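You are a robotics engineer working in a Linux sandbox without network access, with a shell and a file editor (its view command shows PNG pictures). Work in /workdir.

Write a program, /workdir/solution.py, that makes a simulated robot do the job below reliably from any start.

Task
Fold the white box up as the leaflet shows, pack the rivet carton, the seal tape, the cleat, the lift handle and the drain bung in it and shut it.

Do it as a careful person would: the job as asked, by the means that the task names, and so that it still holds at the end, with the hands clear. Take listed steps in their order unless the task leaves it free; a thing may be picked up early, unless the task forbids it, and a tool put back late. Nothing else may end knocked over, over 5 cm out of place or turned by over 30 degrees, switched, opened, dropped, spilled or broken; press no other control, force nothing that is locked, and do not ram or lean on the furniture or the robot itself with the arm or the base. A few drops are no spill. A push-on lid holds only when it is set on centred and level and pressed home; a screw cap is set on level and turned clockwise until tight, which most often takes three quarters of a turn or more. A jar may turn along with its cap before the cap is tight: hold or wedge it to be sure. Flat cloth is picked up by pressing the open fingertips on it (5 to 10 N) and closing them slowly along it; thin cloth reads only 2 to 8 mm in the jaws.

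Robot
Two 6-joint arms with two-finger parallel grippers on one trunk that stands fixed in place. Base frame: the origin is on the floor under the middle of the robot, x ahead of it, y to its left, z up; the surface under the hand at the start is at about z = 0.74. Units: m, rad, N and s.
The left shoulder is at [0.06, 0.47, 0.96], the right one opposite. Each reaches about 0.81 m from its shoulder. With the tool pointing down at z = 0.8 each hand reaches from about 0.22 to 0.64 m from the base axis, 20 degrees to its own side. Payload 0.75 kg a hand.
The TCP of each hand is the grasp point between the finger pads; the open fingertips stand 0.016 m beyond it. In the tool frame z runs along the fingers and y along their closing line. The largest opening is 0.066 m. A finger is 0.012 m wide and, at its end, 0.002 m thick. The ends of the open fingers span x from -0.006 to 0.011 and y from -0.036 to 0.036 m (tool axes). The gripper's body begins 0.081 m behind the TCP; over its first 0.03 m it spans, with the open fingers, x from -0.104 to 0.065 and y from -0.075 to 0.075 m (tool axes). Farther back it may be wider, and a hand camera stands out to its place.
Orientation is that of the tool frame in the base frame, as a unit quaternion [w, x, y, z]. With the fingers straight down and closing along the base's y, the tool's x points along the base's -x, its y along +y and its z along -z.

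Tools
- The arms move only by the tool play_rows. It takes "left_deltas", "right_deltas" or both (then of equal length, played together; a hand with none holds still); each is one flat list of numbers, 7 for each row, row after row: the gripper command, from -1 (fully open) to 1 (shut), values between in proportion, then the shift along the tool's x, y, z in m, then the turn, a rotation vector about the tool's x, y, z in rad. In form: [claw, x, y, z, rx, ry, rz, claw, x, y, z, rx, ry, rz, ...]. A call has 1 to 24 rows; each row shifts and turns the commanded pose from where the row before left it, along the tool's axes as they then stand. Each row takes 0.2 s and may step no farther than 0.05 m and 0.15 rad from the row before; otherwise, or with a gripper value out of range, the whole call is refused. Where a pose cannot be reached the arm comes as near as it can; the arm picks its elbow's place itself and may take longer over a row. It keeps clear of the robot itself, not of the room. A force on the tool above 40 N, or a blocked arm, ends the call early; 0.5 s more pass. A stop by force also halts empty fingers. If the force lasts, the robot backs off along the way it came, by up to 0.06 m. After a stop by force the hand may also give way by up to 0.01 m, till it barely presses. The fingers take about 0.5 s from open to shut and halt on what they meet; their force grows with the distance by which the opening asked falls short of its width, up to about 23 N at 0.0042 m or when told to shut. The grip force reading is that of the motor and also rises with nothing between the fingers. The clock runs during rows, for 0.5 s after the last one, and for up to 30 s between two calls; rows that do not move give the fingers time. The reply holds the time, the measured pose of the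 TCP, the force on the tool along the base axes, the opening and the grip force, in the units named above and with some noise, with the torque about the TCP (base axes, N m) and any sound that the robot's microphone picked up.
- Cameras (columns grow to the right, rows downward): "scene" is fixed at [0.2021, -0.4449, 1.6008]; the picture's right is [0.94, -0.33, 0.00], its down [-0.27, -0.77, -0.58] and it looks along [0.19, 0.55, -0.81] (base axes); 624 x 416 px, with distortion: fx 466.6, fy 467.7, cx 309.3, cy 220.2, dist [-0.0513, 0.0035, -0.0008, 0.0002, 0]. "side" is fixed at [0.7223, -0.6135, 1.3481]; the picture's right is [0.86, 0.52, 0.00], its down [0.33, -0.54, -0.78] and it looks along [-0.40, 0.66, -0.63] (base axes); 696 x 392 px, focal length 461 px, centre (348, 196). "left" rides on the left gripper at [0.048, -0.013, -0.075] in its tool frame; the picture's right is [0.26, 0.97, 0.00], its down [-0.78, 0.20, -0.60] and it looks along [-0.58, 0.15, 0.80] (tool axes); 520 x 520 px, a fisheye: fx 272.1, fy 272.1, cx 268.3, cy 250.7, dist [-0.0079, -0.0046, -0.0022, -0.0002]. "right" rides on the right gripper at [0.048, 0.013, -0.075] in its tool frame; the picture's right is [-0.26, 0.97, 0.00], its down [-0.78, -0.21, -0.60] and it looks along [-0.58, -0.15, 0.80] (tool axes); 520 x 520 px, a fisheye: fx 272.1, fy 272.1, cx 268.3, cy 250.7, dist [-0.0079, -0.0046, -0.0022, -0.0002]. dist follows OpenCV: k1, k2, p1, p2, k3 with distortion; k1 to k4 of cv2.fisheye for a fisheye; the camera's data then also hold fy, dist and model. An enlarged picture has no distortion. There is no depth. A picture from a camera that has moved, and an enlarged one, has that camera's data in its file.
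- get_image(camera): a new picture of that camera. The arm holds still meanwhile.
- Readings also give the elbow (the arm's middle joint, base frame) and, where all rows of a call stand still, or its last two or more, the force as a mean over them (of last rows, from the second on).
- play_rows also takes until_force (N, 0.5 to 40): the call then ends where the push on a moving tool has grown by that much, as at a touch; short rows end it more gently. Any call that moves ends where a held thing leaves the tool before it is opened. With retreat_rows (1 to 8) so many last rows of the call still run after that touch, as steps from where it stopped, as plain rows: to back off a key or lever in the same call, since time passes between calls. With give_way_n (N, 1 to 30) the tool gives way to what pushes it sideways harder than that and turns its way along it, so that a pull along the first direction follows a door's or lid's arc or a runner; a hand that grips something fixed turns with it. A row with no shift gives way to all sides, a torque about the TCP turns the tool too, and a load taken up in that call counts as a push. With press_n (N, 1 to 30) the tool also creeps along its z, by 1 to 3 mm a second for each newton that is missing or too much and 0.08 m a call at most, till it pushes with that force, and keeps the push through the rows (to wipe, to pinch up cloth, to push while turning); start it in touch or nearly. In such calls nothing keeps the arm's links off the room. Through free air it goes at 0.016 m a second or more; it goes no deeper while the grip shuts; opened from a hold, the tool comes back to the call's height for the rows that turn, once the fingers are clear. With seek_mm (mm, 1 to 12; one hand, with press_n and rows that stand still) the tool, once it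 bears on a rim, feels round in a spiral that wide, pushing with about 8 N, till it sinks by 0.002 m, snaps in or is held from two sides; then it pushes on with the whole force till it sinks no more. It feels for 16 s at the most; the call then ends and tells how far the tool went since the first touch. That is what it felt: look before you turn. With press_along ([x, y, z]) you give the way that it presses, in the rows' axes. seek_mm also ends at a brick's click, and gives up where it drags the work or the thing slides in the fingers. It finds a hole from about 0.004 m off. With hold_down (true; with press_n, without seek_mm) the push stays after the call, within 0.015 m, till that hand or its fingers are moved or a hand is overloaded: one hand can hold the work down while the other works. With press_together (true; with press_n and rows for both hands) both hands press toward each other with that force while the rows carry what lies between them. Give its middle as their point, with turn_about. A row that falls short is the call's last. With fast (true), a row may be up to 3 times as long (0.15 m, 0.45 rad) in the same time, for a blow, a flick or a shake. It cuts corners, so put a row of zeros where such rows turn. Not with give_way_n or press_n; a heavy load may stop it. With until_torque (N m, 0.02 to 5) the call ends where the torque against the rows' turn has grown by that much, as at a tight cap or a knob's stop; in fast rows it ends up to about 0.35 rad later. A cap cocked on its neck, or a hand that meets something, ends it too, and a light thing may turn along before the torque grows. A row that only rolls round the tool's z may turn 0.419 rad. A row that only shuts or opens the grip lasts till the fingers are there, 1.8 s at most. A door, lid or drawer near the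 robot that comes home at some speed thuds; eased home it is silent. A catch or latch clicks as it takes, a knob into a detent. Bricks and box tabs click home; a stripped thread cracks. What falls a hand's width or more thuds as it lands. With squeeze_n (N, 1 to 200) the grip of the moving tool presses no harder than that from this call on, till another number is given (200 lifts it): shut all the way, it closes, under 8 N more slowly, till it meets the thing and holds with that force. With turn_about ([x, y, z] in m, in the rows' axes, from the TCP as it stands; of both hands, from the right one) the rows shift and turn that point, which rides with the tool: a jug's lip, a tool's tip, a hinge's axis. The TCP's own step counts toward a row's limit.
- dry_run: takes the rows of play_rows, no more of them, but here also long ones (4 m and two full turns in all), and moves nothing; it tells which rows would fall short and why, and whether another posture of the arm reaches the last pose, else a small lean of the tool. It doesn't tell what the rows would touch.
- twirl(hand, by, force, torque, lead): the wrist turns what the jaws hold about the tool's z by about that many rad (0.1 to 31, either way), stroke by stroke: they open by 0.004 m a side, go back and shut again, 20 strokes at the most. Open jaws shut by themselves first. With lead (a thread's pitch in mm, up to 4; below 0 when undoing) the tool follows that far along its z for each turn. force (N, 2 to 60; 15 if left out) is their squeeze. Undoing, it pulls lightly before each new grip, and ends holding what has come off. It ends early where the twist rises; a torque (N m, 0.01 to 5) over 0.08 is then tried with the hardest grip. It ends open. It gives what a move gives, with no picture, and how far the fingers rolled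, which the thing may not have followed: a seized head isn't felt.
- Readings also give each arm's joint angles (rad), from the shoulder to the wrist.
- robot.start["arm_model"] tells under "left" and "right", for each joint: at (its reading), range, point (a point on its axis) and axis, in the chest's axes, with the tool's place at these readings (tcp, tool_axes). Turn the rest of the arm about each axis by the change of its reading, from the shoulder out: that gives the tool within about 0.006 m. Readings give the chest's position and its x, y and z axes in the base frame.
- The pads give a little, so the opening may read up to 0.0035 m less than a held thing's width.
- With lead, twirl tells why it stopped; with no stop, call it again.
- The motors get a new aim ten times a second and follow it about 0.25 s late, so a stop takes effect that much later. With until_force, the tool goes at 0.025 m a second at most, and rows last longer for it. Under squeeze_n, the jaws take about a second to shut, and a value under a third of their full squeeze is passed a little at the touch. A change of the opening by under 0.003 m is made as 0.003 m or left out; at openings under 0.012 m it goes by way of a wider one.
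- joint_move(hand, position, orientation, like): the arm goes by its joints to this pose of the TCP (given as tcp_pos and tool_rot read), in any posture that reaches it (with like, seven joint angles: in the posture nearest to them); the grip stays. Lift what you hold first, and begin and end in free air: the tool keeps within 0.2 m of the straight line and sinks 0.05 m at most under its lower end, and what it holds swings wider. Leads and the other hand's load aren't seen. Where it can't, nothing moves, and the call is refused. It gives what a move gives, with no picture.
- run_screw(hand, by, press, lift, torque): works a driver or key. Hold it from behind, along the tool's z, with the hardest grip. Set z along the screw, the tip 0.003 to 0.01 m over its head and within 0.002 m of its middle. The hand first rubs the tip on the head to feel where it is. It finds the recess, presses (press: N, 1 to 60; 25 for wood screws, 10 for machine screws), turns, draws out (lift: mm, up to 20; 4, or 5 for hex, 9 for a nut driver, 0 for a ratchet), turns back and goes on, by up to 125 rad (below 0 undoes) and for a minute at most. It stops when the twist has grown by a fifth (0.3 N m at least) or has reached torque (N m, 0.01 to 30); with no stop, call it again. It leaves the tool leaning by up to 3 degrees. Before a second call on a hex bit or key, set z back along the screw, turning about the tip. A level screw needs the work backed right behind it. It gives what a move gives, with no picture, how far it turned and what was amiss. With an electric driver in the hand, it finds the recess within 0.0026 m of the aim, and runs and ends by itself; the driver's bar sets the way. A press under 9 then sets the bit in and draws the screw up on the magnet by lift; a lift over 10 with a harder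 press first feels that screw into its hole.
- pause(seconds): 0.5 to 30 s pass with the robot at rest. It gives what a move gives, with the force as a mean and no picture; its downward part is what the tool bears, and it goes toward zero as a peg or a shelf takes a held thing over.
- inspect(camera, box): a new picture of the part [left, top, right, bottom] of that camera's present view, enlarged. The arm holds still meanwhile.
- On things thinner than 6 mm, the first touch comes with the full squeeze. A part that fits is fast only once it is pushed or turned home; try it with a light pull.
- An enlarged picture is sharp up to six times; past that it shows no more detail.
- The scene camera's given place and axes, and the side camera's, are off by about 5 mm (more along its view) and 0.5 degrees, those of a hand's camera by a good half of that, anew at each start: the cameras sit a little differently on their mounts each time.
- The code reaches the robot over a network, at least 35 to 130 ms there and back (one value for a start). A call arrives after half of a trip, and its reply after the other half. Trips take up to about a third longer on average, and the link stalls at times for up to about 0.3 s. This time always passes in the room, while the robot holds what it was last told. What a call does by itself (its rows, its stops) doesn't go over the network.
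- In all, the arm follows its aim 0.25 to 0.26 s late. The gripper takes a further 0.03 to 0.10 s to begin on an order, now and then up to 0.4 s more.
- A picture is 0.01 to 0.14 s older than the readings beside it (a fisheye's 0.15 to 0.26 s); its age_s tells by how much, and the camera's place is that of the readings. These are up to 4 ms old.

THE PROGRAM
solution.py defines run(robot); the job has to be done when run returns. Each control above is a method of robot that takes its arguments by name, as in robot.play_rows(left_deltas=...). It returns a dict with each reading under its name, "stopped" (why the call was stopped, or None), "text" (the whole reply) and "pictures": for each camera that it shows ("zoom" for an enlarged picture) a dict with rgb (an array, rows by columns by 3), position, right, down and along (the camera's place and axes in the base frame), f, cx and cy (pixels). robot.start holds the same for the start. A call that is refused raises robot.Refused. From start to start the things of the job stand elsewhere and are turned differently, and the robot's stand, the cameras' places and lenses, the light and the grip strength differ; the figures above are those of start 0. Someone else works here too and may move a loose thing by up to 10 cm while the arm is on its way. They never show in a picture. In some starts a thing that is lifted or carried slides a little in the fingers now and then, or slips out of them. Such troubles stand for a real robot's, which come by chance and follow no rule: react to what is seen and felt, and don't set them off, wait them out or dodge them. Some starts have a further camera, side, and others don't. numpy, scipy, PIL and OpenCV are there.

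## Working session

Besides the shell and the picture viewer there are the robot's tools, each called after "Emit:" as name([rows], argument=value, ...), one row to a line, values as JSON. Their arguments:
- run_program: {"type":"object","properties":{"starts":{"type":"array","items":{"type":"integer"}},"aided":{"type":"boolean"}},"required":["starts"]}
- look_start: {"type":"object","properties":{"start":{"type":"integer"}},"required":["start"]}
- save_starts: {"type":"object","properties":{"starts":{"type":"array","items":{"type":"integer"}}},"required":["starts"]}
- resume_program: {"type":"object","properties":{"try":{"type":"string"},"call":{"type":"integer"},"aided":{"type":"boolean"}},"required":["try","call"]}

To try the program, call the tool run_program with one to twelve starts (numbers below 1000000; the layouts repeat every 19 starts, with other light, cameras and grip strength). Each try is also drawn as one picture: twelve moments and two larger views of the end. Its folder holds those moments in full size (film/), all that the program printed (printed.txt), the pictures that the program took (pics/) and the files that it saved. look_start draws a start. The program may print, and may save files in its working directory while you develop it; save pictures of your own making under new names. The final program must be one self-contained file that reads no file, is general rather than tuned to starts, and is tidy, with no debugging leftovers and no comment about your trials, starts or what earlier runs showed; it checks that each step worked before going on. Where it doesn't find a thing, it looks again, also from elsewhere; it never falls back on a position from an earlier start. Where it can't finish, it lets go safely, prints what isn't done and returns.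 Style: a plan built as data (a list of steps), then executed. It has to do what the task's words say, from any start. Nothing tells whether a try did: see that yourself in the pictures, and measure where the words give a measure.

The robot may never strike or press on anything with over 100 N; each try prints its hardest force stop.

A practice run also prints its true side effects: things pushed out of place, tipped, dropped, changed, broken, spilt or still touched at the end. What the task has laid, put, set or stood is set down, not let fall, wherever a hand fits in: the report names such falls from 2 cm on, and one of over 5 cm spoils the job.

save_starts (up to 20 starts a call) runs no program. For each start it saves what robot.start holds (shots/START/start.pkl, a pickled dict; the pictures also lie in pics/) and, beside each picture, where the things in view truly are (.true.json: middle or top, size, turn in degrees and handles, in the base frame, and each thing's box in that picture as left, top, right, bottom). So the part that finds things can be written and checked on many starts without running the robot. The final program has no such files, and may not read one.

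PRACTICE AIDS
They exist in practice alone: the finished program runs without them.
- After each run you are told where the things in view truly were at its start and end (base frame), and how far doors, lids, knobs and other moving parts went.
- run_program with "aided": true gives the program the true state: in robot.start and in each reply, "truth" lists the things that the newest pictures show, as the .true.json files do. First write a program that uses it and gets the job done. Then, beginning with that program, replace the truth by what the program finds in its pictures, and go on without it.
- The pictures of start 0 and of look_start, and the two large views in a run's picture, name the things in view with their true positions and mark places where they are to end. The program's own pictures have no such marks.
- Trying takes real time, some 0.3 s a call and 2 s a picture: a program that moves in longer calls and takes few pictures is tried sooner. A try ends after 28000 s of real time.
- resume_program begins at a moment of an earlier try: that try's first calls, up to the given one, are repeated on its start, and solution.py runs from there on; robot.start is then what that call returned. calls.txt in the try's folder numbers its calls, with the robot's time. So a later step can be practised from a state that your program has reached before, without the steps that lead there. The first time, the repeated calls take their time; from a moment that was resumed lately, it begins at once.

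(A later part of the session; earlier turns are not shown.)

```bash
cd /workdir; cat dev/base.py dev/body.py dev/rig.py
```

```text
import functools
import itertools
import re

import numpy as np
import cv2
from scipy.spatial.transform import Rotation as Rot
from scipy.optimize import least_squares
from scipy.spatial.distance import cdist
from scipy import ndimage

HANDS = ("left", "right")
SIDE = {"left": 1.0, "right": -1.0}
OTHER = {"left": "right", "right": "left"}


def unit(v):
    v = np.asarray(v, float)
    return v / np.linalg.norm(v)


def rotm(v):
    return cv2.Rodrigues(np.asarray(v, float))[0]


def rotv(m):
    return Rot.from_matrix(m).as_rotvec()


def rx(a):
    c, s = np.cos(a), np.sin(a)
    return np.array([[1, 0, 0], [0, c, -s], [0, s, c]])


def ry(a):
    c, s = np.cos(a), np.sin(a)
    return np.array([[c, 0, s], [0, 1, 0], [-s, 0, c]])


def rz(a):
    c, s = np.cos(a), np.sin(a)
    return np.array([[c, -s, 0], [s, c, 0], [0, 0, 1]])


def pose(p, r):
    t = np.eye(4)
    t[:3, :3], t[:3, 3] = r, p
    return t


def inv(t):
    return pose(-t[:3, :3].T @ t[:3, 3], t[:3, :3].T)


def read_pose(reply, hand):
    w, x, y, z = reply[hand + "_tool_rot"]
    return pose(reply[hand + "_tcp_pos"], Rot.from_quat([x, y, z, w]).as_matrix())


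def read_joints(reply, hand):
    return np.delete(np.array(reply[hand + "_joint angles"], float), 2)


DOWN = np.diag([-1.0, 1.0, -1.0])
UPPER, FORE, HAND = np.array([0.05955, 0.0, 0.3]), 0.3, 0.1998
LIMITS = np.array([[-3.05, 3.05], [-1.81, 1.22], [0.035, 3.10], [-3.05, 3.05], [-1.83, 2.199], [-3.05, 3.05]])


def shoulder(hand):
    return np.array([0.06, 0.47 * SIDE[hand], 0.96])


def chain(hand, q):
    """Tool pose, and a point on each joint's axis with that axis."""
    s = -SIDE[hand]
    r1 = rz(s * q[0])
    r2 = r1 @ ry(q[1])
    r3 = r2 @ ry(q[2])
    r4 = r3 @ rz(s * q[3])
    r5 = r4 @ ry(q[4])
    p0 = shoulder(hand)
    elbow = p0 + r2 @ UPPER
    wrist = elbow + FORE * r3[:, 2]
    points = np.array([p0, p0, elbow, wrist, wrist, wrist])
    axes = np.array([[0, 0, s], r1[:, 1], r1[:, 1], s * r3[:, 2], r4[:, 1], s * r5[:, 2]])
    return pose(wrist + HAND * r5[:, 2], r5 @ rz(s * q[5])), points, axes


def fk(hand, q):
    return chain(hand, q)[0]


def jacobian(hand, q):
    t, points, axes = chain(hand, q)
    return np.vstack([np.cross(axes, t[:3, 3] - points).T, axes.T])


def ik(hand, t):
    """Joint angles (elbow up, wrist bent forward) for a tool pose; stretched out when it is too far."""
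    s = -SIDE[hand]
    w = t[:3, 3] - HAND * t[:3, 2] - shoulder(hand)
    head, d, a = np.arctan2(w[1], w[0]), np.linalg.norm(w), np.linalg.norm(UPPER)
    d = min(d, a + FORE - 1e-4)
    skew = np.arctan2(UPPER[0], UPPER[2])
    q2 = np.arctan2(np.hypot(w[0], w[1]), w[2]) - np.arccos((a * a + d * d - FORE ** 2) / (2 * a * d)) - skew
    q3 = np.pi - np.arccos((a * a + FORE ** 2 - d * d) / (2 * a * FORE)) + skew
    m = (rz(head) @ ry(q2 + q3)).T @ t[:3, :3]
    return np.array([s * head, q2, q3, s * np.arctan2(m[1, 2], m[0, 2]), np.arccos(np.clip(m[2, 2], -1, 1)),
                     s * np.arctan2(m[2, 1], -m[2, 0])])


class Camera:
    """A picture with its lens and its place."""

    def __init__(self, pic):
        self.rgb = np.asarray(pic["rgb"])
        self.f = np.array([pic["f"], pic.get("fy", pic["f"])], float)
        self.c = np.array([pic["cx"], pic["cy"]], float)
        self.model, self.dist = pic.get("model"), pic.get("dist")
        u, _, vt = np.linalg.svd(np.column_stack([pic["right"], pic["down"], pic["along"]]))
        self.t = pose(pic["position"], u @ vt)

    def lens(self, p):
        """Pixels of points given in the camera's axes."""
        if self.model == "fisheye":
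            r = np.maximum(np.hypot(p[..., 0], p[..., 1]), 1e-9)
            th, k = np.arctan2(r, p[..., 2]), self.dist
            t2 = np.minimum(th, 1.6) ** 2
            xy = p[..., :2] * (th * (1 + t2 * (k[0] + t2 * (k[1] + t2 * (k[2] + t2 * k[3])))) / r)[..., None]
        else:
            xy = p[..., :2] / np.maximum(p[..., 2:], 1e-4)
            if self.dist is not None:
                k1, k2, p1, p2, k3 = self.dist
                x, y = np.clip(xy[..., 0], -1.5, 1.5), np.clip(xy[..., 1], -1.5, 1.5)
                r2 = x * x + y * y
                g = 1 + r2 * (k1 + r2 * (k2 + r2 * k3))
                xy = np.stack([x * g + 2 * p1 * x * y + p2 * (r2 + 2 * x * x),
                               y * g + p1 * (r2 + 2 * y * y) + 2 * p2 * x * y], -1)
        return xy * self.f + self.c - 0.5

    def project(self, p):
        return self.lens((np.asarray(p, float) - self.t[:3, 3]) @ self.t[:3, :3])

    def rays(self, px):
        xy = (np.asarray(px, float).reshape(-1, 2) + 0.5 - self.c) / self.f
        if self.model == "fisheye":
            rd, k = np.maximum(np.hypot(*xy.T), 1e-9), self.dist
            th = rd.copy()
            for _ in range(8):
                t2 = th * th
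                th = rd / (1 + t2 * (k[0] + t2 * (k[1] + t2 * (k[2] + t2 * k[3]))))
            d = np.column_stack([xy * (np.sin(th) / rd)[:, None], np.cos(th)])
        else:
            if self.dist is not None:
                xy = cv2.undistortPoints(xy[:, None], np.eye(3), np.asarray(self.dist, float))[:, 0]
            d = np.column_stack([xy, np.ones(len(xy))])
        return (d / np.linalg.norm(d, axis=1)[:, None]) @ self.t[:3, :3].T

    def on_plane(self, px, z):
        d = self.rays(px)
        return self.t[:3, 3] + d * ((z - self.t[2, 3]) / d[:, 2])[:, None]


def sample(img, px, border=0.0):
    px = np.clip(np.asarray(px, np.float32), -50, 5000)
    flat = px.reshape(-1, px.shape[-2], 2)
    out = cv2.remap(img, flat[..., 0], flat[..., 1], cv2.INTER_LINEAR, borderValue=border)
    return out.reshape(px.shape[:-1] + img.shape[2:])


def find_steps(img, u, n, reach, hidden=None):
    """Where the picture darkens most along the normals n from the pixels u: offset and depth."""
    s = np.arange(-reach - 1.5, reach + 1.6, 0.5)
    px = u[:, None] + n[:, None] * s[None, :, None]
    profile = sample(img, px)
    fall = profile[:, :-4] - profile[:, 4:]
    if hidden is not None:
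        fall = fall * (sample(hidden, px, 1.0)[:, 2:-2] < 0.01)
    s = s[2:-2]
    k = 1 + np.argmax((fall * (1 - 0.4 * (s / (reach + 1)) ** 2))[:, 1:-1], axis=1)
    i = np.arange(len(k))
    a, b, c = fall[i, k - 1], fall[i, k], fall[i, k + 1]
    depth = np.where((b >= a) & (b >= c), b, 0)
    return s[k] + 0.25 * np.clip((a - c) / np.minimum(a - 2 * b + c, -1e-6), -2, 2), depth


# ---------------------------------------------------------------- room for the arms
DECK_FRONT, DECK_BOTTOM, DECK_TOP = 0.18, 0.77, 0.833


def along_edges(corners, pairs, step):
    return np.vstack([np.linspace(corners[i], corners[k], 2 + int(np.linalg.norm(corners[i] - corners[k]) / step))
                      for i, k in pairs])


def frustum(a, b):
    """Points on the edges between two level rectangles, each x, x, y, y, z in mm."""
    corners = np.array([(r[i], r[k], r[4]) for r in (a, b) for i, k in ((0, 2), (1, 2), (1, 3), (0, 3))]) / 1000
    pairs = [(k + n, (k + 1) % 4 + n) for k in range(4) for n in (0, 4)] + [(k, k + 4) for k in range(4)]
    return np.unique(along_edges(corners, pairs, 0.022), axis=0)


FINGER = np.vstack([frustum((-3, 9, 0, 2.5, 16), (-24, 22, 2, 26, -45)),
                    frustum((-26, 26, 0, 27, -55), (-26, 26, 0, 27, -76))])
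HOUSING = np.vstack([frustum((-22, 22, -75, 75, -81), (-22, 22, -75, 75, -101)),
                     frustum((-104, -45, -22, 22, -96), (-122, -45, -22, 22, -150)),
                     frustum((42, 66, -23, -3, -72), (42, 66, -23, -3, -93))])


def body(hand, q, gap):
    """Balls (x, y, z, radius) that outline an arm and its hand, the fingers first."""
    t, joints, _ = chain(hand, q)
    finger = FINGER + [0, gap / 2, 0]
    points = np.vstack([finger, finger * [1, -1, 1], HOUSING * [1, SIDE[hand], 1]]) @ t[:3, :3].T + t[:3, 3]
    links = along_edges([joints[0], joints[2], joints[3], t[:3, 3] - 0.125 * t[:3, 2]], [(0, 1), (1, 2), (2, 3)], 0.035)
    return np.vstack([np.c_[points, np.zeros(len(points))], np.c_[links, np.full(len(links), 0.036)]])


def apart(a, b):
    return (cdist(a[:, :3], b[:, :3]) - a[:, 3:] - b[:, 3]).min()


def off_deck(balls):
    d = np.column_stack([balls[:, 0] - DECK_FRONT, np.maximum(DECK_BOTTOM - balls[:, 2], balls[:, 2] - DECK_TOP)])
    return (np.linalg.norm(np.maximum(d, 0), axis=1) + np.minimum(d.max(1), 0) - balls[:, 3]).min()


def joint_room(q):
    """How far (scaled to m) the joints are from their ends, from a stretched elbow and from a straight wrist."""
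    return 0.06 * min((q - LIMITS[:, 0]).min() - 0.08, (LIMITS[:, 1] - q).min() - 0.08, q[2] - 0.55, q[4] - 0.2)


def box_balls(box, step=0.03):
    ts = box.frames()[0]
    rims = [along_edges(np.c_[poly, np.zeros(len(poly))], [(k - 1, k) for k in range(len(poly))], step) @ t[:3, :3].T
            + t[:3, 3] for poly, t in zip(OUTLINES, ts)]
    return np.c_[np.vstack(rims), np.zeros(sum(map(len, rims)))]


class Ground:
    """How high things stand on the table, cell by cell."""
    CENTRE, HALF, CELL = np.array([0.45, 0.05]), 0.7, 0.005

    def __init__(self):
        self.grid = table_grid(self.CENTRE, self.HALF, self.CELL, TABLE)
        self.height = np.zeros(self.grid.shape[:2], np.float32)
        self.free = np.ones_like(self.height)

    def mark(self, taken):
        """Small things count as low; what is wide rises towards its middle, like a leaflet's stand."""
        inside = ndimage.distance_transform_edt(taken) * self.CELL
        self.height = np.where(taken, np.clip(1.2 * inside, 0.024, 0.27), 0).astype(np.float32)
        self.free = (ndimage.distance_transform_edt(~taken) * self.CELL - inside).astype(np.float32)

    def cells(self, p):
        return (p[:, :2] - self.CENTRE + self.HALF) / self.CELL

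    def room(self, balls):
        cells = self.cells(balls)
        beside, above = sample(self.free, cells, 1.0), balls[:, 2] - TABLE - np.maximum(sample(self.height, cells), 0.024)
        return (np.maximum(beside, 0.7 * above) - balls[:, 3]).min()


def rooms(ground, arms):
    """The spare room (m) of each kind for arms given as joints and opening."""
    balls = {h: body(h, *arms[h]) for h in arms}
    out = {"the other arm": apart(*balls.values()) - 0.016} if len(arms) > 1 else {}
    for h, b in balls.items():
        out.update({h + " joints": joint_room(arms[h][0]), h + " deck": off_deck(b) - 0.012,
                    h + " table": b[2 * len(FINGER):, 2].min() - TABLE + 0.0, h + " things": ground.room(b) - 0.003})
    return out


# ---------------------------------------------------------------- moving the soft arms
TIP = pose([0.003, 0.0, 0.016], np.eye(3))
FRICTION = np.array([0.005, 0.0125, 0.007, 0.0015, 0.001, 0.0045])
COMPLIANCE = 1 / np.array([250.0, 265.0, 227.0, 40.0, 40.0, 20.0])
OPEN = 0.066


def sag(hand, q):
    """How far the arm's own weight pulls each joint from its aim."""
    t, p, a = chain(hand, q)
    upper, fore, along, across = (np.cross(v, -UP) @ a.T for v in (p[2] - p[1], p[3] - p[2], t[:3, 2], t[:3, 0]))
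    outer = fore + 0.06 * along
    return np.array([0, 42.6 * upper[1] + 38.1 * outer[1], 26.6 * outer[2], 11.6 * along[3] - 2.1 * across[3],
                     8.8 * along[4] - 0.9 * across[4], 0]) / 1000


def aim(z, y=None, x=None):
    """Tool axes with the fingers along z and the closing line (or the camera's side) towards y (or x)."""
    z = unit(z)
    x = unit(np.cross(y, z)) if x is None else unit(x - z * (z @ x))
    return np.column_stack([x, np.cross(z, x), z])


class Goal:
    """Where the fingertips are to be, how far open, and with what force they push on the work."""

    def __init__(self, p, r, gap=None, push=(0, 0, 0)):
        self.p, self.r, self.gap, self.push = np.array(p, float), np.array(r), gap, np.array(push, float)

    def but(self, by=(0, 0, 0), **new):
        return Goal(**{"p": self.p + by, "r": self.r, "gap": self.gap, "push": self.push, **new})

    def towards(self, other, s):
        return Goal(self.p + s * (other.p - self.p), self.r @ rotm(s * rotv(self.r.T @ other.r)),
                    self.gap + s * (other.gap - self.gap), self.push + s * (other.push - self.push))


class Trouble(Exception):
    """A step did not work."""


class Rig:
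    """The robot with its calibration: takes true fingertip goals, gives true poses and pictures."""

    def __init__(self, robot):
        self.robot, self.reply = robot, robot.start
        self.cal, self.ground = Calibration(robot.start), Ground()
        self.lenses = {name: Camera(pic) for name, pic in robot.start["pictures"].items()}
        self.aims, self.goal, self.slide = {}, {}, {}
        self.trim = {h: np.zeros(3) for h in HANDS}
        for h in HANDS:
            q = self.joints(h)
            self.aims[h], self.goal[h], self.slide[h] = fk(h, q - sag(h, q)), self.here(h), np.zeros(6)
            if np.linalg.norm(rotv(DOWN @ self.aims[h][:3, :3])) < 0.03:
                self.aims[h][:3, :3] = DOWN

    def joints(self, hand):
        return ik(hand, read_pose(self.reply, hand))

    def tip(self, hand):
        return self.cal.tool(hand, self.joints(hand)) @ TIP

    def gap(self, hand):
        return self.reply[hand + "_grip_width"]

    def here(self, hand):
        t = self.tip(hand)
        return Goal(t[:3, 3], t[:3, :3], self.goal[hand].gap if hand in self.goal else self.gap(hand))

    def miss(self, hand):
        return self.goal[hand].p - self.tip(hand)[:3, 3]

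    def joints_for(self, hand, goal):
        return self.cal.joints(hand, pose(goal.p, goal.r) @ inv(TIP))

    def rooms(self, **goals):
        return rooms(self.ground, {h: (self.joints_for(h, g), OPEN if g.gap is None else g.gap) for h, g in goals.items()})

    def room(self, **paths):
        """The least spare room while the hands go through these goals together."""
        paths = {h: p if isinstance(p, list) else [p] for h, p in paths.items()}
        for h, path in paths.items():
            if np.abs(np.diff([self.joints_for(h, g) for g in path], axis=0)).max(initial=0) > 3:
                return -0.05
        return min(min(self.rooms(**{h: p[min(k, len(p) - 1)] for h, p in paths.items()}).values())
                   for k in range(max(map(len, paths.values()))))

    def row(self, hand, goal, last_q):
        """One row towards a goal, allowing for the joints' sag, friction and give."""
        q = self.joints_for(hand, goal.but(self.trim[hand]))
        self.slide[hand] = np.clip(self.slide[hand] + (q - last_q) / 0.003, -1, 1)
        load = COMPLIANCE * (goal.push @ jacobian(hand, q)[:3])
        step = inv(self.aims[hand]) @ fk(hand, q - sag(hand, q) + FRICTION * self.slide[hand] + load)
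        shift, turn = step[:3, 3], rotv(step[:3, :3])
        shift, turn = shift / max(1, np.linalg.norm(shift) / 0.049), turn / max(1, np.linalg.norm(turn) / 0.149)
        self.aims[hand] = self.aims[hand] @ pose(shift, rotm(turn))
        return [float(np.clip(1 - 2 * goal.gap / OPEN, -1, 1)), *shift.tolist(), *turn.tolist()], q

    def move(self, speed=0.1, rest=0, trims=None, squeeze=200, **paths):
        """Lead the hands through their goals together."""
        todo = self.stations({h: p if isinstance(p, list) else [p] for h, p in paths.items()}, speed)
        todo += todo[-1:] * rest
        q = {h: self.joints_for(h, self.goal[h].but(self.trim[h])) for h in paths}
        for h in paths:
            angles = np.array([q[h]] + [self.joints_for(h, station[h]) for station in todo])
            if np.abs(np.diff(angles, axis=0)).max() > 2:
                raise Trouble(f"the {h} wrist cannot turn that far")
        self.trim.update(trims or {})
        while todo:
            rows, done = {h + "_deltas": [] for h in paths}, min(len(todo), 24)
            for station, h in itertools.product(todo[:done], paths):
                row, q[h] = self.row(h, station[h], q[h])
                rows[h + "_deltas"] += row
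            self.reply = self.robot.play_rows(squeeze_n=squeeze, **rows)
            stop = self.reply["stopped"] or "out of reach" in self.reply["text"] and "a hand could not reach"
            if stop:
                for h in paths:
                    self.aims[h], self.goal[h] = fk(h, self.joints(h) - sag(h, self.joints(h))), self.here(h)
                if "left the tool" not in stop:
                    raise Trouble(stop)
                done = int(re.search(r"row (\d+)|$", stop).group(1) or done)
            self.goal.update(todo[done - 1])
            todo = todo[done:]

    def way(self, hand, a, b):
        """Goals from a to b along which the joints turn evenly."""
        qa, qb = self.joints_for(hand, a), self.joints_for(hand, b)
        n = 1 + int(max(np.linalg.norm(b.p - a.p) / 0.033, np.linalg.norm((qb - qa)[3:]) / 0.12))
        tips = [self.cal.tool(hand, qa + (qb - qa) * k / n) @ TIP for k in range(1, n)]
        return [Goal(t[:3, 3], t[:3, :3], b.gap) for t in tips] + [b]

    def travel(self, hand, goal, clear, below=0.0, squeeze=200):
        """Go up, over what is in the way (the balls clear, by below more) and down to a goal in free air."""
        start, other = self.goal[hand].but(push=(0, 0, 0)), OTHER[hand]
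        best = (-1, None)
        for height in TABLE + below + np.array([0.05, 0.09, 0.13, 0.18, 0.24]):
            a, b = (g.but(UP * max(height - g.p[2], 0)) for g in (start, goal))
            way = self.way(hand, a, b)
            room = min(self.room(**{hand: way[::2], other: self.goal[other]}), min(
                min(apart(body(hand, self.joints_for(hand, g), OPEN), clear) - 0.025, g.p[2] - TABLE - 0.03) - below
                for g in way[::2]))
            if room > best[0] + 0.002:
                best = room, [a] + way + [goal]
            if room > 0.004:
                break
        self.move(speed=0.2, rest=1, squeeze=squeeze, **{hand: best[1]})
        self.learn_trim(hand)

    def settle(self, hand, within=0.001, axes=(1, 1, 1), tries=4):
        """Trim the aim till the free fingertips are at their goal."""
        for _ in range(tries):
            miss = self.miss(hand) * axes
            if np.linalg.norm(miss) < within:
                return
            self.move(trims={hand: np.clip(self.trim[hand] + 0.7 * miss, -0.02, 0.02)}, **{hand: self.goal[hand]})

    def learn_trim(self, hand):
        self.trim[hand] = self.trim[hand] + 0.4 * self.miss(hand)

    def look(self, name, at=None, radius=None):
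        """A calibrated picture, enlarged to a ball round a point if one is given."""
        q, lens = self.joints(name) if name in HANDS else None, self.lenses[name]
        t = self.cal.camera(name, q, lens.t)
        if at is None:
            pic = self.robot.get_image(camera=name)["pictures"][name]
        else:
            size = np.array(lens.rgb.shape[1::-1])
            u = np.clip(lens.lens((at - t[:3, 3]) @ t[:3, :3]), 10, size - 10)
            k = lens.f[0] * radius / np.linalg.norm(at - t[:3, 3])
            part = np.r_[np.maximum(u - k, 0), np.minimum(u + k, size)]
            pic = self.robot.inspect(camera=name, box=[int(v) for v in part])["pictures"]["zoom"]
        view = View(pic, name, q)
        view.t = t
        return view

    def roomiest(self, options, enough=0.005):
        """The first of the options (paths by hand) that has room enough, else the one with most."""
        best = (-1, None)
        for paths in options:
            best = max(best, (self.room(**paths), paths), key=lambda pair: pair[0])
            if best[0] > enough:
                break
        return best[1]

    def wait(self, seconds):
        for _ in range(int(np.ceil(seconds / 30))):
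            self.reply = self.robot.pause(seconds=max(float(seconds / np.ceil(seconds / 30)), 0.5))

    def stations(self, paths, speed):
        """The hands' goals row by row; a hand whose list is shorter waits at its last."""
        out = [{h: self.goal[h] for h in paths}]
        for k in range(max(map(len, paths.values()))):
            ends = {h: path[min(k, len(path) - 1)] for h, path in paths.items()}
            legs = {h: (out[-1][h], g.but(gap=out[-1][h].gap if g.gap is None else g.gap)) for h, g in ends.items()}
            n = int(np.ceil(max(max(np.linalg.norm(b.p - a.p) / (0.2 * speed), np.linalg.norm(b.push - a.push) / 6,
                                    np.linalg.norm(rotv(a.r.T @ b.r)) / 0.13, 1) for a, b in legs.values())))
            out += [{h: a.towards(b, j / n) for h, (a, b) in legs.items()} for j in range(1, n + 1)]
        return out[1:]
```

```bash
cd /workdir; cat dev/moves.py dev/job.py dev/devtools.py dev/e14.py
```

```text
# ---------------------------------------------------------------- the hands' moves, in the box's own axes
SIDES = {-1: "near", 1: "far"}


def lean(degrees, heading):
    """The fingers' direction: down, and leaning so far towards that heading (degrees)."""
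    a, b = np.radians([degrees, heading])
    return np.array([np.sin(a) * np.cos(b), np.sin(a) * np.sin(b), -np.cos(a)])


def level(heading):
    return lean(90, heading)


def polar(radius, degrees):
    return radius * np.array([np.cos(np.radians(degrees)), np.sin(np.radians(degrees))])


def at(box, place, z, camera, gap, push=(0, 0, 0), finger=None):
    """A goal in the box's axes (mm); with finger, the place is that of the fingertip lying towards that heading."""
    turn, r = rz(box.yaw), aim(z, x=level(camera) if np.isscalar(camera) else camera)
    p = np.array(place, float)
    if finger is not None:
        p -= np.sign(r[:, 1] @ level(finger)) * gap / 2 * r[:, 1]
    return Goal([*box.t[:2, 3], TABLE] + turn @ p / 1000, turn @ r, gap / 1000, turn @ push)


def resting(goal, force):
    """The goal raised so that the fingertips' lowest corner is at its height, pressing down."""
    drop = 0.0055 * abs(goal.r[2, 0]) + (goal.gap / 2 + 0.002) * abs(goal.r[2, 1])
    return goal.but(UP * drop, push=-UP * force)


def pin(box, u, v, tilt, heading, force=10, gap=50, camera=180):
    """Both fingertips press the board to the table."""
    return resting(at(box, (u, v, 3), lean(tilt, heading), heading + camera, gap), force)


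def ear_pinch(box, s, u=105.2, v=-132, gap=36, force=5):
    """The jaws across the end of a flat front ear, the inner finger at u, in the slit beside it."""
    return at(box, (s * (u + gap / 2), v, 0), -UP, 90, gap, -force * UP)


def side_push(box, s, angle, clear=0):
    """The outer finger of the open hand behind a side that stands at angle."""
    if angle < 85:
        out, up = polar(np.interp(angle, [20, 50, 85], [44, 42, 48]) + clear, angle) + [1.5, -12]
    else:
        out, up = polar(36, angle) + polar(1.5 + clear, angle - 90)
    return at(box, (s * (101.5 + out), -10, max(1.5 + up, 5)), -UP, -90, 60, finger=90 - 90 * s)


def swung(box, name, goal, degrees):
    """The goal carried round a panel's crease."""
    _, points, axes = box.frames()
    pivot, turn = points[INDEX[name]], rotm(axes[INDEX[name]] * np.radians(degrees))
    return goal.but(p=pivot + turn @ (goal.p - pivot), r=turn @ goal.r)


def ear_roll(box, s, angles):
    return [swung(box, SIDES[s], ear_pinch(box, s), a).but(gap=0.03) for a in angles]


def wall_lift(box, angle, tilt, camera, out=0):
    """The lower finger of the open hand under the front wall, which stands at angle."""
    v, up = polar(np.interp(angle, [25, 60], [68, 40]), angle) + polar(1.5, angle - 90)
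    return at(box, (0, -76.5 - v - out, 1.5 + up), lean(tilt, 90), camera, 64, finger=-90)


def wall_roll(box, angle, u, tilt, camera):
    """The far finger leads the inner wall over the top, through angle in all; the near one stays outside the wall."""
    up, v = polar(6.9, min(angle, 90)) + polar(37, angle) + polar(1.5 + 2.5 * (angle < 60), angle - 90)
    tilt = np.interp(angle, [60, 140], [25, tilt])
    gap = min(max(v + np.interp(angle, [90, 180], [18, 8]), 30 * (angle < 90)) / np.cos(np.radians(tilt)), 65)
    push = -UP * np.interp(angle, [40, 90], [0, 5])
    return at(box, (u, -76.5 + v, 50.6 + up), lean(tilt, 90), camera, gap, push, finger=90)


def grip(box, name, u, v, heading, camera, gap=0):
    """The jaws across a panel's faces; place (mm) and the fingers' heading are those on the flat blank."""
    t = box.frames()[0][INDEX[name]]
    r = aim(level(heading), x=level(heading + 90 * camera))
    return Goal(t[:3, :3] @ [u, v, 0] / 1000 + t[:3, 3], t[:3, :3] @ r, gap / 1000)


def ear_name(s, end):
    return SIDES[s] + (" back ear" if end > 0 else " front ear")


def ear_turn(box, s, end, angles):
    name = ear_name(s, end)
    return [grip(box.copy({SIDES[s]: 88, name: a}), name, 127 * s, 114 * end, 90 + 90 * s, -end) for a in angles]


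def front_pins(box):
    """Ways for the right hand to hold the blank down by its flat front."""
    return [pin(box, -10, -100, 38, 80, 16), pin(box, -50, -165, 38, 85, 14), pin(box, 70, -165, 32, 80, 14, 0, 90)]


def wall_pinch(box, u, tilt, aside, gap):
    """The jaws slantwise over the double wall, so that shutting them lifts the inner wall's foot."""
    z = rx(np.radians(tilt)) @ lean(aside, 0)
    return at(box, (u, -70 + 0.3 * min(tilt, 0), 7 + 0.1 * aside + 0.2 * abs(tilt)), z, 180, gap)


def pitched(box, degrees):
    """The box tipped up on its front edge."""
    other, edge, turn = box.copy(), np.array([0, -0.078, 0]), rx(np.radians(degrees) - np.arcsin(box.t[2, 1]))
    other.t = box.t @ pose(edge - turn @ edge, turn)
    return other


def wall_grip(box, aside, gap=0):
    """The jaws across the double front wall."""
    return Goal(box.t[:3] @ [-0.01, -0.073, 0.02, 1], box.t[:3, :3] @ aim(lean(aside, 0), x=level(180)), gap / 1000)


def wing_turn(box, s, angles):
    name = SIDES[s] + " wing"
    return [grip(box.copy({name: a}), name, 127 * s, 234, -90 - s * np.interp(a, [30, 140], [5, 33]), -s) for a in angles]


def flap_turn(box, poses):
    """The flap held by its faces while back wall, lid and flap go through these angles."""
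    return [grip(box.copy(dict(zip(("back", "lid", "flap"), p))), "flap", 0, 290, np.interp(sum(p), [60, 150], [-90, -65]), -1)
            for p in poses]


def floor_pins(box):
    """Ways for the right hand to hold the tray down."""
    return [pin(box, u, v, tilt, 90, 14) for u in (0, -30) for v, tilt in ((-10, 28), (5, 35))]


# ---------------------------------------------------------------- the job
PARK = {"left": Goal([0.26, 0.42, 1.05], DOWN, OPEN), "right": Goal([0.30, -0.28, 1.0], DOWN, OPEN)}


class Job:
    def __init__(self, robot):
        self.rig, self.box = Rig(robot), None

    def survey(self):
        rig = self.rig
        first = [View(rig.robot.start["pictures"]["left"], "left")]
        rig.move(speed=0.2, **PARK)
        views = [rig.look(name) for name in rig.lenses if name not in HANDS]
        score, self.box = find_blank(first + views, [0.4, 0.1], 0.3, np.radians(np.arange(-180, 180, 5)))
        c = self.box.t[:3, 3]
        stations = {
            "left": [((0, 0.10, 0.20), 0, 0, 180), ((0, 0.12, 0.15), 30, -60, 110), ((0.04, 0.04, 0.14), 30, 20, 120),
                     ((0, 0.0, 0.14), 10, -45, 60), ((-0.05, 0.04, 0.14), 30, -140, 100), ((0, -0.02, 0.18), 10, 120, 220)],
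            "right": [((0, -0.24, 0.20), 5, 90, 230), ((0, -0.16, 0.14), 35, 70, 270), ((0.05, -0.20, 0.13), 35, 10, 240),
                      ((0, -0.12, 0.13), 50, 70, 150), ((-0.05, -0.18, 0.13), 35, 140, 300), ((0, -0.24, 0.12), 10, 60, 280)]}
        for h in HANDS:
            own = []
            for offset, tilt, heading, side in stations[h]:
                p = np.array([np.clip(c[0], 0.34, 0.40), min(c[1], 0.25 if h == "left" else 0.16), TABLE]) + offset
                rig.move(speed=0.2, rest=2, **{h: Goal(p, aim(lean(tilt, heading), x=level(side)))})
                own.append(rig.look(h))
                rig.learn_trim(h)
            rig.cal.mount[h] = find_mount(own, rig.cal.mount[h])
            views += own
            rig.move(speed=0.2, **{h: PARK[h]})
        self.box, used = rig.cal.add(views, self.box)
        print(score, used, self.box.t[:2, 3] * 1000, np.degrees(self.box.yaw))

    def local(self, hand):
        """The fingertips in the box's axes (mm)."""
        return (self.rig.tip(hand)[:3, 3] - [*self.box.t[:2, 3], TABLE]) @ rz(self.box.yaw) * 1000

    def go(self, hand, goal, above=0.0):
        self.rig.travel(hand, goal.but(UP * above, push=(0, 0, 0)), box_balls(self.box))

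    def park(self, *hands):
        for h in hands or HANDS:
            if np.linalg.norm(self.rig.goal[h].p - PARK[h].p) > 0.01:
                self.go(h, PARK[h])

    def press(self, **goals):
        for h, g in goals.items():
            self.go(h, g, 0.012)
        self.rig.move(speed=0.04, **goals)

    def watch(self, cameras, shift=0.012, loose={}):
        """Fit the box to new pictures."""
        rig, views = self.rig, []
        balls = box_balls(self.box)[:, :3]
        middle = (balls.min(0) + balls.max(0)) / 2
        for name in cameras:
            views.append(rig.look(name) if name in HANDS else rig.look(name, middle, shift + np.linalg.norm(balls - middle, axis=1).max()))
        matched, sought = locate(self.box, views, shift, loose)
        compare(views, matched, sought, loose)

    def best_place(self, paths, wanted=0.006):
        """The place for the box, near where it lies, that leaves the hands most room for their paths."""
        rig, now = self.rig, np.array([*self.box.t[:2, 3], self.box.yaw])

        def placed(p):
            box = Box(*p)
            box.angles = self.box.angles
            return box

        def box_room(p):
            balls = box_balls(placed(p))
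            return min(rig.ground.room(balls) - 0.004, off_deck(balls) - 0.004)

        def merit(p, least):
            cost = 0.012 * np.linalg.norm((p - now) * [1, 1, 0.15]) + 0.003 * np.any(p != now)
            room = min(wanted, box_room(p))
            if room - cost > least:
                room = min(room, *(rig.room(**path) for path in paths(placed(p))))
            return room - cost

        best = merit(now, -1), now
        if best[0] > 0.001:
            return self.box.copy()
        grid = itertools.product(np.arange(0.30, 0.47, 0.03), np.arange(0.06, 0.31, 0.04), np.radians([-12, 0, 12]))
        steps = np.array(list(itertools.product((-1, 0, 1), repeat=3))) * [0.01, 0.014, 0.07]
        for k in range(3):
            for p in np.array(list(grid)) if k == 0 else best[1] + steps / k:
                best = max(best, (merit(p, best[0]), p), key=lambda pair: pair[0])
        print("place", round(best[0] * 1000), best[1] * [1000, 1000, 57.3], round(box_room(best[1]) * 1000), [why(**p) for p in paths(placed(best[1]))])
        return placed(best[1])

    def slide(self, paths):
        """Slide the box, with both hands pressing on it, to where the paths have room."""
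        goal = self.best_place(paths)
        for _ in range(4):
            step = 1.1 * difference(goal.t, self.box.t)
            if np.linalg.norm(step * [1, 1, 1, 0, 0, 0.15]) < 0.010:
                return
            way = [Box(*(self.box.t[:2, 3] + k * step[:2]), self.box.yaw + k * step[5]) for k in np.linspace(0, 1, 6)]
            pads = self.rig.roomiest({"left": [pin(box, u, v, 20, heading, 7) for box in way]}
                                     for v in (150, 40) for u in (0, 50) for heading in (-70, -110))
            pads |= self.rig.roomiest({"right": [pin(box, u, -155, tilt, heading, 6) for box in way]}
                                      for tilt in (20, 30, 38) for u in (0, -50, 50) for heading in (70, 45, 95))
            self.press(**{h: pads[h][0] for h in HANDS})
            drag = {h: 3.5 * unit(pads[h][-1].p - pads[h][0].p) for h in HANDS}
            self.rig.move(speed=0.14, **{h: [g.but(push=g.push + drag[h]) for g in pads[h][1:]] for h in HANDS})
            self.box.t = goal.t
            self.lift(*HANDS, by=0.08)
            self.watch(list(self.rig.lenses), 0.01, reaches=(24, 18, 12, 9, 6, 4, 3, 2, 2))
            print("slid", difference(goal.t, self.box.t)[[0, 1, 5]] * [1000, 1000, 57])

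    def raise_side(self, s, seconds):
        """Push the side over, well past upright, and hold it there till it stays upright by itself."""
        rig, name, start = self.rig, SIDES[s], min(self.box[SIDES[s]], 80)
        self.go("left", side_push(self.box, s, start, 12), 0.04)
        self.hold(pin(self.box, -10, -100, 38, 80, 16))
        rig.move(speed=0.07, left=[side_push(self.box, s, start, 12)]
                 + [side_push(self.box, s, a) for a in np.linspace(start, 170, 10)])
        for _ in range(seconds):
            rig.wait(3)
            show("over", "left"), peek()
        rig.move(speed=0.08, left=[side_push(self.box, s, a, 4) for a in (125, 105, 86)] + [side_push(self.box, s, 70, 10)])
        self.box[name] = 85
        self.lift("left")
        self.watch(["scene", "left"], loose=[name, name + " front ear", name + " back ear"], play=20)

    def fold_ear(self, s, end):
        rig, name = self.rig, ear_name(s, end)

        def hands(box):
            path = ear_turn(box, s, end, np.linspace(box[name], 155, 10))
            return rig.roomiest({"left": path, "right": goal} for goal in front_pins(box))

        self.slide(lambda box: [hands(box)])
        self.hold(hands(self.box)["right"])
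        path = hands(self.box)["left"]
        self.go("left", path[0].but(gap=0.03), 0.035)
        rig.move(left=path[0].but(gap=0.03))
        rig.move(rest=1, left=path[0])
        rig.move(speed=0.07, left=path)
        rig.wait(3)
        show(name, "left"), peek()
        path = ear_turn(self.box, s, end, (140, 120, 105, 90))
        rig.move(speed=0.07, rest=1, left=path + [path[-1].but(gap=0.025)])
        self.lift("left")
        self.box[name] = 88
        self.watch(["scene", "left"], loose=[name, SIDES[s]], play=20)

    def lift(self, *hands, by=0.05):
        self.rig.move(rest=1, **{h: [self.rig.here(h), self.rig.here(h).but(UP * by)] for h in hands})

    def hold(self, goal):
        if np.linalg.norm(goal.p - self.rig.goal["right"].p) > 0.012:
            self.press(right=goal)

    def start_side(self, s):
        """Pinch the side's front ear by its edges and roll it up, so that the side stays off the table."""
        rig, name = self.rig, SIDES[s]

        def skim(box, u, v):
            return ear_pinch(box, s, u, v, 50, 0).but(UP * 0.001)

        self.slide(lambda box: [{"left": [skim(box, 106, -144)] + ear_roll(box, s, (25, 48))},
                                {"left": [side_push(box, s, 19, 10), side_push(box, s, 150)],
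                                 "right": pin(box, -10, -100, 38, 80)}])
        self.park("right")
        self.go("left", skim(self.box, 106, -144), 0.014)
        self.watch(["left"])
        rig.move(speed=0.03, left=[skim(self.box, 106, -144), skim(self.box, 102, -143)])
        rig.settle("left", 0.001, (1, 0, 1))
        show("edge", "left")
        rig.move(speed=0.03, left=skim(self.box, 102, -129.5))
        show("in", "left")
        rig.move(speed=0.03, left=rig.goal["left"].but(push=-5 * UP))
        rig.move(rest=2, left=ear_pinch(self.box, s, 104, -130.5).but(gap=0.03))
        show("shut", "left")
        if rig.gap("left") < 0.033:
            raise Trouble("the ear was not pinched")
        self.box.t[:2, 3] += (rig.tip("left")[:3, 3] - ear_pinch(self.box, s).p)[:2]
        rig.move(speed=0.06, left=ear_roll(self.box, s, (8, 18, 28, 38, 48)))
        peek()
        rig.move(speed=0.06, rest=1, left=ear_roll(self.box, s, (38, 28)) + [ear_roll(self.box, s, [22])[0].but(gap=0.048)])
        self.box[name] = 20
        self.go("left", side_push(self.box, s, 20, 12), 0.05)
        self.watch(["scene", "left"], 0.008, loose=[name])

    def raise_front(self):
        """Lift the box by a side, get a finger under the front wall, press the floor down and push the wall up."""
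        rig = self.rig

        def handle(box, gap):
            return at(box, (101.5, -15, 24), -UP, -90, gap)

        def floor(box):
            return pin(box, 0, 40, 25, -90, 18, camera=0)

        self.slide(lambda box: [{"left": handle(box, 30), "right": wall_lift(box, 25, 45, 180, 60)},
                                {"left": floor(box), "right": [wall_roll(box, a, 15, 180) for a in (0, 90, 180)]}])
        self.go("right", wall_lift(self.box, 25, 45, 180, 60))
        self.go("left", handle(self.box, 30), 0.04)
        rig.move(left=handle(self.box, 30))
        rig.move(rest=2, left=handle(self.box, 0))
        rig.move(left=handle(self.box, 0).but(UP * 0.06))
        peek()
        rig.move(right=wall_lift(self.box, 25, 45, 180))
        rig.move(rest=1, left=[handle(self.box, 0).but(UP * 0.025), handle(self.box, 30).but(UP * 0.025)])
        self.lift("left")
        peek()
        self.press(left=floor(self.box))
        peek()
        self.watch(["scene", "left"], 0.01, loose=["front", "top", "inner"])
        rig.move(speed=0.06, right=[wall_lift(self.box, a, 45, 180) for a in range(30, 101, 10)])
        rig.wait(20)
        show("up"), peek()
        rig.move(right=[wall_lift(self.box, a, 45, 180) for a in range(90, 20, -15)])
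        self.box["front"] = 55
        self.watch(["scene", "left"], loose=["front", "top", "inner"])

    def lock_front(self):
        rig = self.rig
        first = wall_roll(self.box, 0, 25, 180)
        back = self.box.t[:3, :3] @ [0, -0.085, -0.03]
        rig.move(right=[wall_lift(self.box, 25, 45, 180, 70), wall_lift(self.box, 25, 45, 180, 70).but(gap=0.03), first.but(back)])
        for part in ((0, 20, 40, 60, 75, 90), (105, 120, 135), (145, 155)):
            rig.move(speed=0.05, right=[wall_roll(self.box, a, np.interp(a, [100, 160], [25, 17]), 180) for a in part])
            show(part[-1], "right"), peek(0, -60, 0.13)
        self.lift("left", by=0.1)
        snap("low")
        rig.move(rest=3, right=at(self.box, (0, -73, 7), lean(17, 90), 180, 0, -8 * UP))
        show("shut", "right"), peek(0, -60, 0.13)
        rig.wait(3)
        show("shut", "right"), peek(-55, -68, 0.04, w=5), peek(55, -68, 0.04, ["left"], w=5)

    def reach_in(self, hand, goal, gap, back=0.04):
        """Come to a grip along the fingers, with open jaws."""
        self.go(hand, goal.but(-back * goal.r[:, 2], gap=gap))

    def take(self, hand, goal, gap):
        self.rig.move(speed=0.07, **{hand: goal.but(gap=gap)})
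        self.rig.settle(hand, 0.002, tries=2)
        self.rig.move(rest=2, **{hand: goal})

    def let_go(self, hand, gap, back=0.04):
        here = self.rig.here(hand).but(gap=gap)
        self.rig.move(rest=1, **{hand: [here, here, here, here.but(-back * here.r[:, 2])]})

    def stand_lid(self):
        rig, flat = self.rig, pitched(self.box, 0)
        self.take("left", flap_turn(self.box, [(0, 0, 0)])[0], 0.064)
        steps = [(pitched(flat, 19 - 19 * k), (35 * k, 0, 0)) for k in (0.33, 0.66, 1)]
        rig.move(right=[wall_grip(box, 20).but(push=-4 * UP) for box, _ in steps], left=[flap_turn(box, [p])[0] for box, p in steps])
        self.box = flat
        rig.move(left=flap_turn(flat, np.linspace((35, 0, 0), (88, 14, 0), 6)))
        rig.wait(3)
        show("back up"), peek(0, 60, 0.2, w=100)
        rig.move(left=flap_turn(flat, np.linspace((88, 14, 0), (43, 0, 0), 5)))
        self.let_go("left", 0.05)
        self.box = flat.copy({"back": 43})
        self.watch(["scene", "left"], loose={"back": (10, 80)})

    def fold_wing(self, s):
        rig, name = self.rig, SIDES[s] + " wing"
        self.reach_in("left", wing_turn(self.box, s, [self.box[name]])[0], 0.045)
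        self.watch(["scene", "left"], loose={"back": (25, 65)})
        path = wing_turn(self.box, s, np.linspace(self.box[name], 158, 10))
        self.take("left", path[0], 0.045)
        rig.move(speed=0.07, left=path)
        rig.wait(3)
        show(name), peek(0, 60, 0.2, ["scene", "side"], w=100)
        rig.move(speed=0.07, left=wing_turn(self.box, s, (140, 120, 105, 90)))
        self.let_go("left", 0.025)
        self.box[name] = 88
        self.watch(["scene", "left"], loose={"back": (10, 80), "flap": (-40, 10), name: (0, 120)})

    def pitch(self, degrees):
        steps = np.linspace(np.degrees(np.arcsin(self.box.t[2, 1])), degrees, 4)
        self.rig.move(rest=1, right=[wall_grip(pitched(self.box, a), 20).but(push=-3 * UP) for a in steps])
        self.box = pitched(self.box, degrees)

    def fold_flap(self):
        rig = self.rig

        def now():
            return [self.box[n] for n in ("back", "lid", "flap")]

        self.reach_in("left", flap_turn(self.box, [now()])[0], 0.05)
        self.watch(["scene", "left"], loose={"back": (15, 65)})
        self.take("left", flap_turn(self.box, [now()])[0], 0.05)
        rig.move(left=flap_turn(self.box, np.linspace(now(), (35, 0, 118), 9)))
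        rig.wait(3)
        show("flap"), peek(0, 60, 0.2, ["scene", "side"], w=100)
        rig.move(left=flap_turn(self.box, np.linspace((35, 0, 118), (42, 0, 66), 5)))
        self.let_go("left", 0.03)
        self.box["flap"] = 66
        self.watch(["scene", "left"], loose={"back": (10, 80), "flap": (0, 110)})


# ==== development harness (not part of the final program)
import pickle, base64, zlib, time, traceback
np.set_printoptions(precision=1, suppress=True, linewidth=200)
import builtins
_out = open('out.txt', 'w')
def print(*a, **k): builtins.print(*a, **k, file=_out, flush=True)
class Spy:
    def __init__(s, robot): s._r, s.start, s.Refused, s.n, s.log, s.rig = robot, robot.start, robot.Refused, 0, [], None
    def __getattr__(s, name):
        def call(**kw):
            r = getattr(s._r, name)(**kw); s.n += 1
            if name == 'play_rows':
                g = s.rig
                s.log.append(dict(kind='move', n=s.n, hands=[h for h in HANDS if h + '_deltas' in kw], r={k: v for k, v in r.items() if k not in ('pictures', 'truth')},
                    aims={h: g.aims[h].copy() for h in HANDS}, slide=dict(g.slide), trim=dict(g.trim), goal={h: dict(vars(g.goal[h])) for h in HANDS}))
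                odd = [l for l in r['text'].split('\n') if not l.startswith(('time', 'left_', 'right_', 'chest', 'left joints', 'right joints', 'stops so far'))]
                if odd or r['stopped']: print('  !! call', s.n, odd, r['stopped'])
            s.truth = r.get('truth')
            return r
        return call
_look = Rig.look
def look_logged(self, name, at=None, radius=None):
    v = _look(self, name, at, radius)
    v.n = self.robot.n; cv2.imwrite(f'p{v.n:03d}_{name}.jpg', v.rgb[:, :, ::-1], [1, 97])
    self.robot.log.append(dict(kind='pic', n=self.robot.n, name=name, q=v.q, t=v.t.copy(), given=v.given, f=v.f, c=v.c, model=v.model, dist=v.dist, truth=self.robot.truth,
        tips={h: self.tip(h) for h in HANDS}, gaps={h: self.gap(h) for h in HANDS}, box=(JOB.box.t.copy(), JOB.box.angles.copy()) if getattr(JOB, 'box', None) else None))
    return v
Rig.look = look_logged
JOB = None
def truth_line():
    T = JOB.rig.robot.truth or []
    return ' '.join(f"{t['name'][10:]}={t['now']:.0f}" if 'now' in t else f"box={t['centre']},{t['yaw']},{t['tilt']}" for t in T if 'now' in t or t['name'] == 'white box')
def snap(tag):
    spy = JOB.rig.robot; JOB.rig.robot = None
    for l in JOB.rig.lenses.values(): l.rgb = np.zeros_like(l.rgb)
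    def plain(o):
        if isinstance(o, dict): return {k: plain(v) for k, v in o.items()}
        if isinstance(o, (list, tuple)): return type(o)(plain(v) for v in o)
        if isinstance(o, View): return None
        if type(o).__name__ in globals() and hasattr(o, '__dict__'): return {'__cls': type(o).__name__, **plain(vars(o))}
        return o
    open(f'snap_{spy.n}.pkl', 'wb').write(zlib.compress(pickle.dumps((spy.n, plain(JOB))))); JOB.rig.robot = spy
    print(f'== snap {spy.n} {tag} t={JOB.rig.reply["time"]}')
def unplain(o):
    if isinstance(o, dict):
        d = {k: unplain(v) for k, v in o.items()}
        if '__cls' in d:
            x = object.__new__(globals()[d.pop('__cls')]); x.__dict__.update(d); return x
        return d
    if isinstance(o, (list, tuple)): return type(o)(unplain(v) for v in o)
    return o
def run(robot):
    global JOB
    spy = Spy(robot)
    if STATE:
        spy.n, d = pickle.loads(zlib.decompress(base64.b64decode(STATE))); JOB = unplain(d); JOB.rig.robot = spy
    else: JOB = Job(spy)
    spy.rig = JOB.rig
    try: experiment(JOB)
    except Exception: print(*[l for l in traceback.format_exc().split("\n") if "~~" not in l and "^^" not in l][-8:], sep="\n")
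    pickle.dump(spy.log, open('log.pkl', 'wb')); snap('end')
def show(tag, *hands):
    rig = JOB.rig
    print(rig.robot.n, tag, *[f"| {h[0]} {JOB.local(h)} e{(rig.tip(h)[:3,3]-rig.goal[h].p)@rz(JOB.box.yaw)*1000} F{np.array(rig.reply.get(h+'_mean force',rig.reply[h+'_ft_force']))@rz(JOB.box.yaw)} g{rig.gap(h)*1000:.1f}" for h in hands or HANDS])
def peek(u=0, v=0, r=0.2, cams=('scene',), w=20):
    for c in cams: JOB.rig.look(c, JOB.box.t[:3, 3] + rz(JOB.box.yaw) @ [u, v, w] / 1000, r) if r else JOB.rig.look(c)
    print('    pic', JOB.rig.robot.n, truth_line())
def true_angle(name):
    for t in JOB.rig.robot.truth or []:
        if t['name'] == 'white box ' + name: return t['now']
    return -1
TRUE_NAME = {'front wall': 'front', 'wall top': 'top', 'inner wall': 'inner', 'back wall': 'back', 'lid': 'lid', 'lid flap': 'flap'}
for a_, b_ in (('left', 'near'), ('right', 'far')):
    TRUE_NAME.update({a_ + ' side': b_, a_ + ' front ear': b_ + ' front ear', a_ + ' back ear': b_ + ' back ear', a_ + ' lid wing': b_ + ' wing'})
def short(n): return ''.join(w[0] for w in n.split()) if ' ' in n else n
def truth_line(est=False):
    out = []
    for t in JOB.rig.robot.truth or []:
        if t['name'] == 'white box':
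            c = np.array(t['centre']); b = JOB.box
            out.insert(0, f"box off {((c - b.t[:3, 3]) @ rz(b.yaw) * 1000).round().astype(int)} {t['yaw'] - np.degrees(b.yaw):.0f}" + (f" tilt {t['tilt']}" if t['tilt'] else ''))
        elif 'now' in t and t['name'][10:] in TRUE_NAME:
            n = TRUE_NAME[t['name'][10:]]
            if abs(t['now']) > 1.5 or (est and abs(JOB.box[n]) > 2.5): out.append(f"{short(n)}={t['now']:.0f}" + (f"({JOB.box[n]:.0f})" if est and abs(JOB.box[n] - t['now']) > 2 else ''))
    return ' '.join(out[:1] + sorted(out[1:]))
_move = Rig.move
def move_checked(self, speed=0.1, rest=0, trims=None, squeeze=200, **paths):
    P = {h: paths.get(h, self.goal[h]) for h in HANDS}; P = {h: p if isinstance(p, list) else [p] for h, p in P.items()}; worst = (0,)
    for k in range(max(map(len, P.values()))):
        for n, v in self.rooms(**{h: p[min(k, len(p) - 1)] for h, p in P.items()}).items():
            if n.split()[0] in paths or n.startswith('the'): worst = min(worst, (round(v * 1000), n, k))
    if worst[0] < 0: print('  ?? call', self.robot.n + 1, worst, where())
    return _move(self, speed, rest, trims, squeeze, **paths)
Rig.move = move_checked

def where(): return '>'.join(f.name for f in traceback.extract_stack() if hasattr(Job, f.name))

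def why(**paths):
    paths = {h: p if isinstance(p, list) else [p] for h, p in paths.items()}
    return '%d %s@%d' % min((round(v * 1000), n, k) for k in range(max(map(len, paths.values()))) for n, v in JOB.rig.rooms(**{h: p[min(k, len(p) - 1)] for h, p in paths.items()}).items())

def compare(views, matched, sought, loose):
    T = [t for e in JOB.rig.robot.log[-len(views):] for t in e.get('truth') or []]
    JOB.rig.robot.truth = list({t['name']: t for t in T}.values())
    print('    seen', JOB.rig.robot.n, f'{matched.sum()}/{sought.sum()}', *[f'{short(n)}~{JOB.box[n]:.0f}' for n in loose], truth_line(True))
def experiment(j):
    j.stand_lid(); snap('stand'); j.lift('left',by=0.09); j.pitch(22)
    for s in (1,-1): j.fold_wing(s); snap('wing')
    j.pitch(0); j.fold_flap()
```

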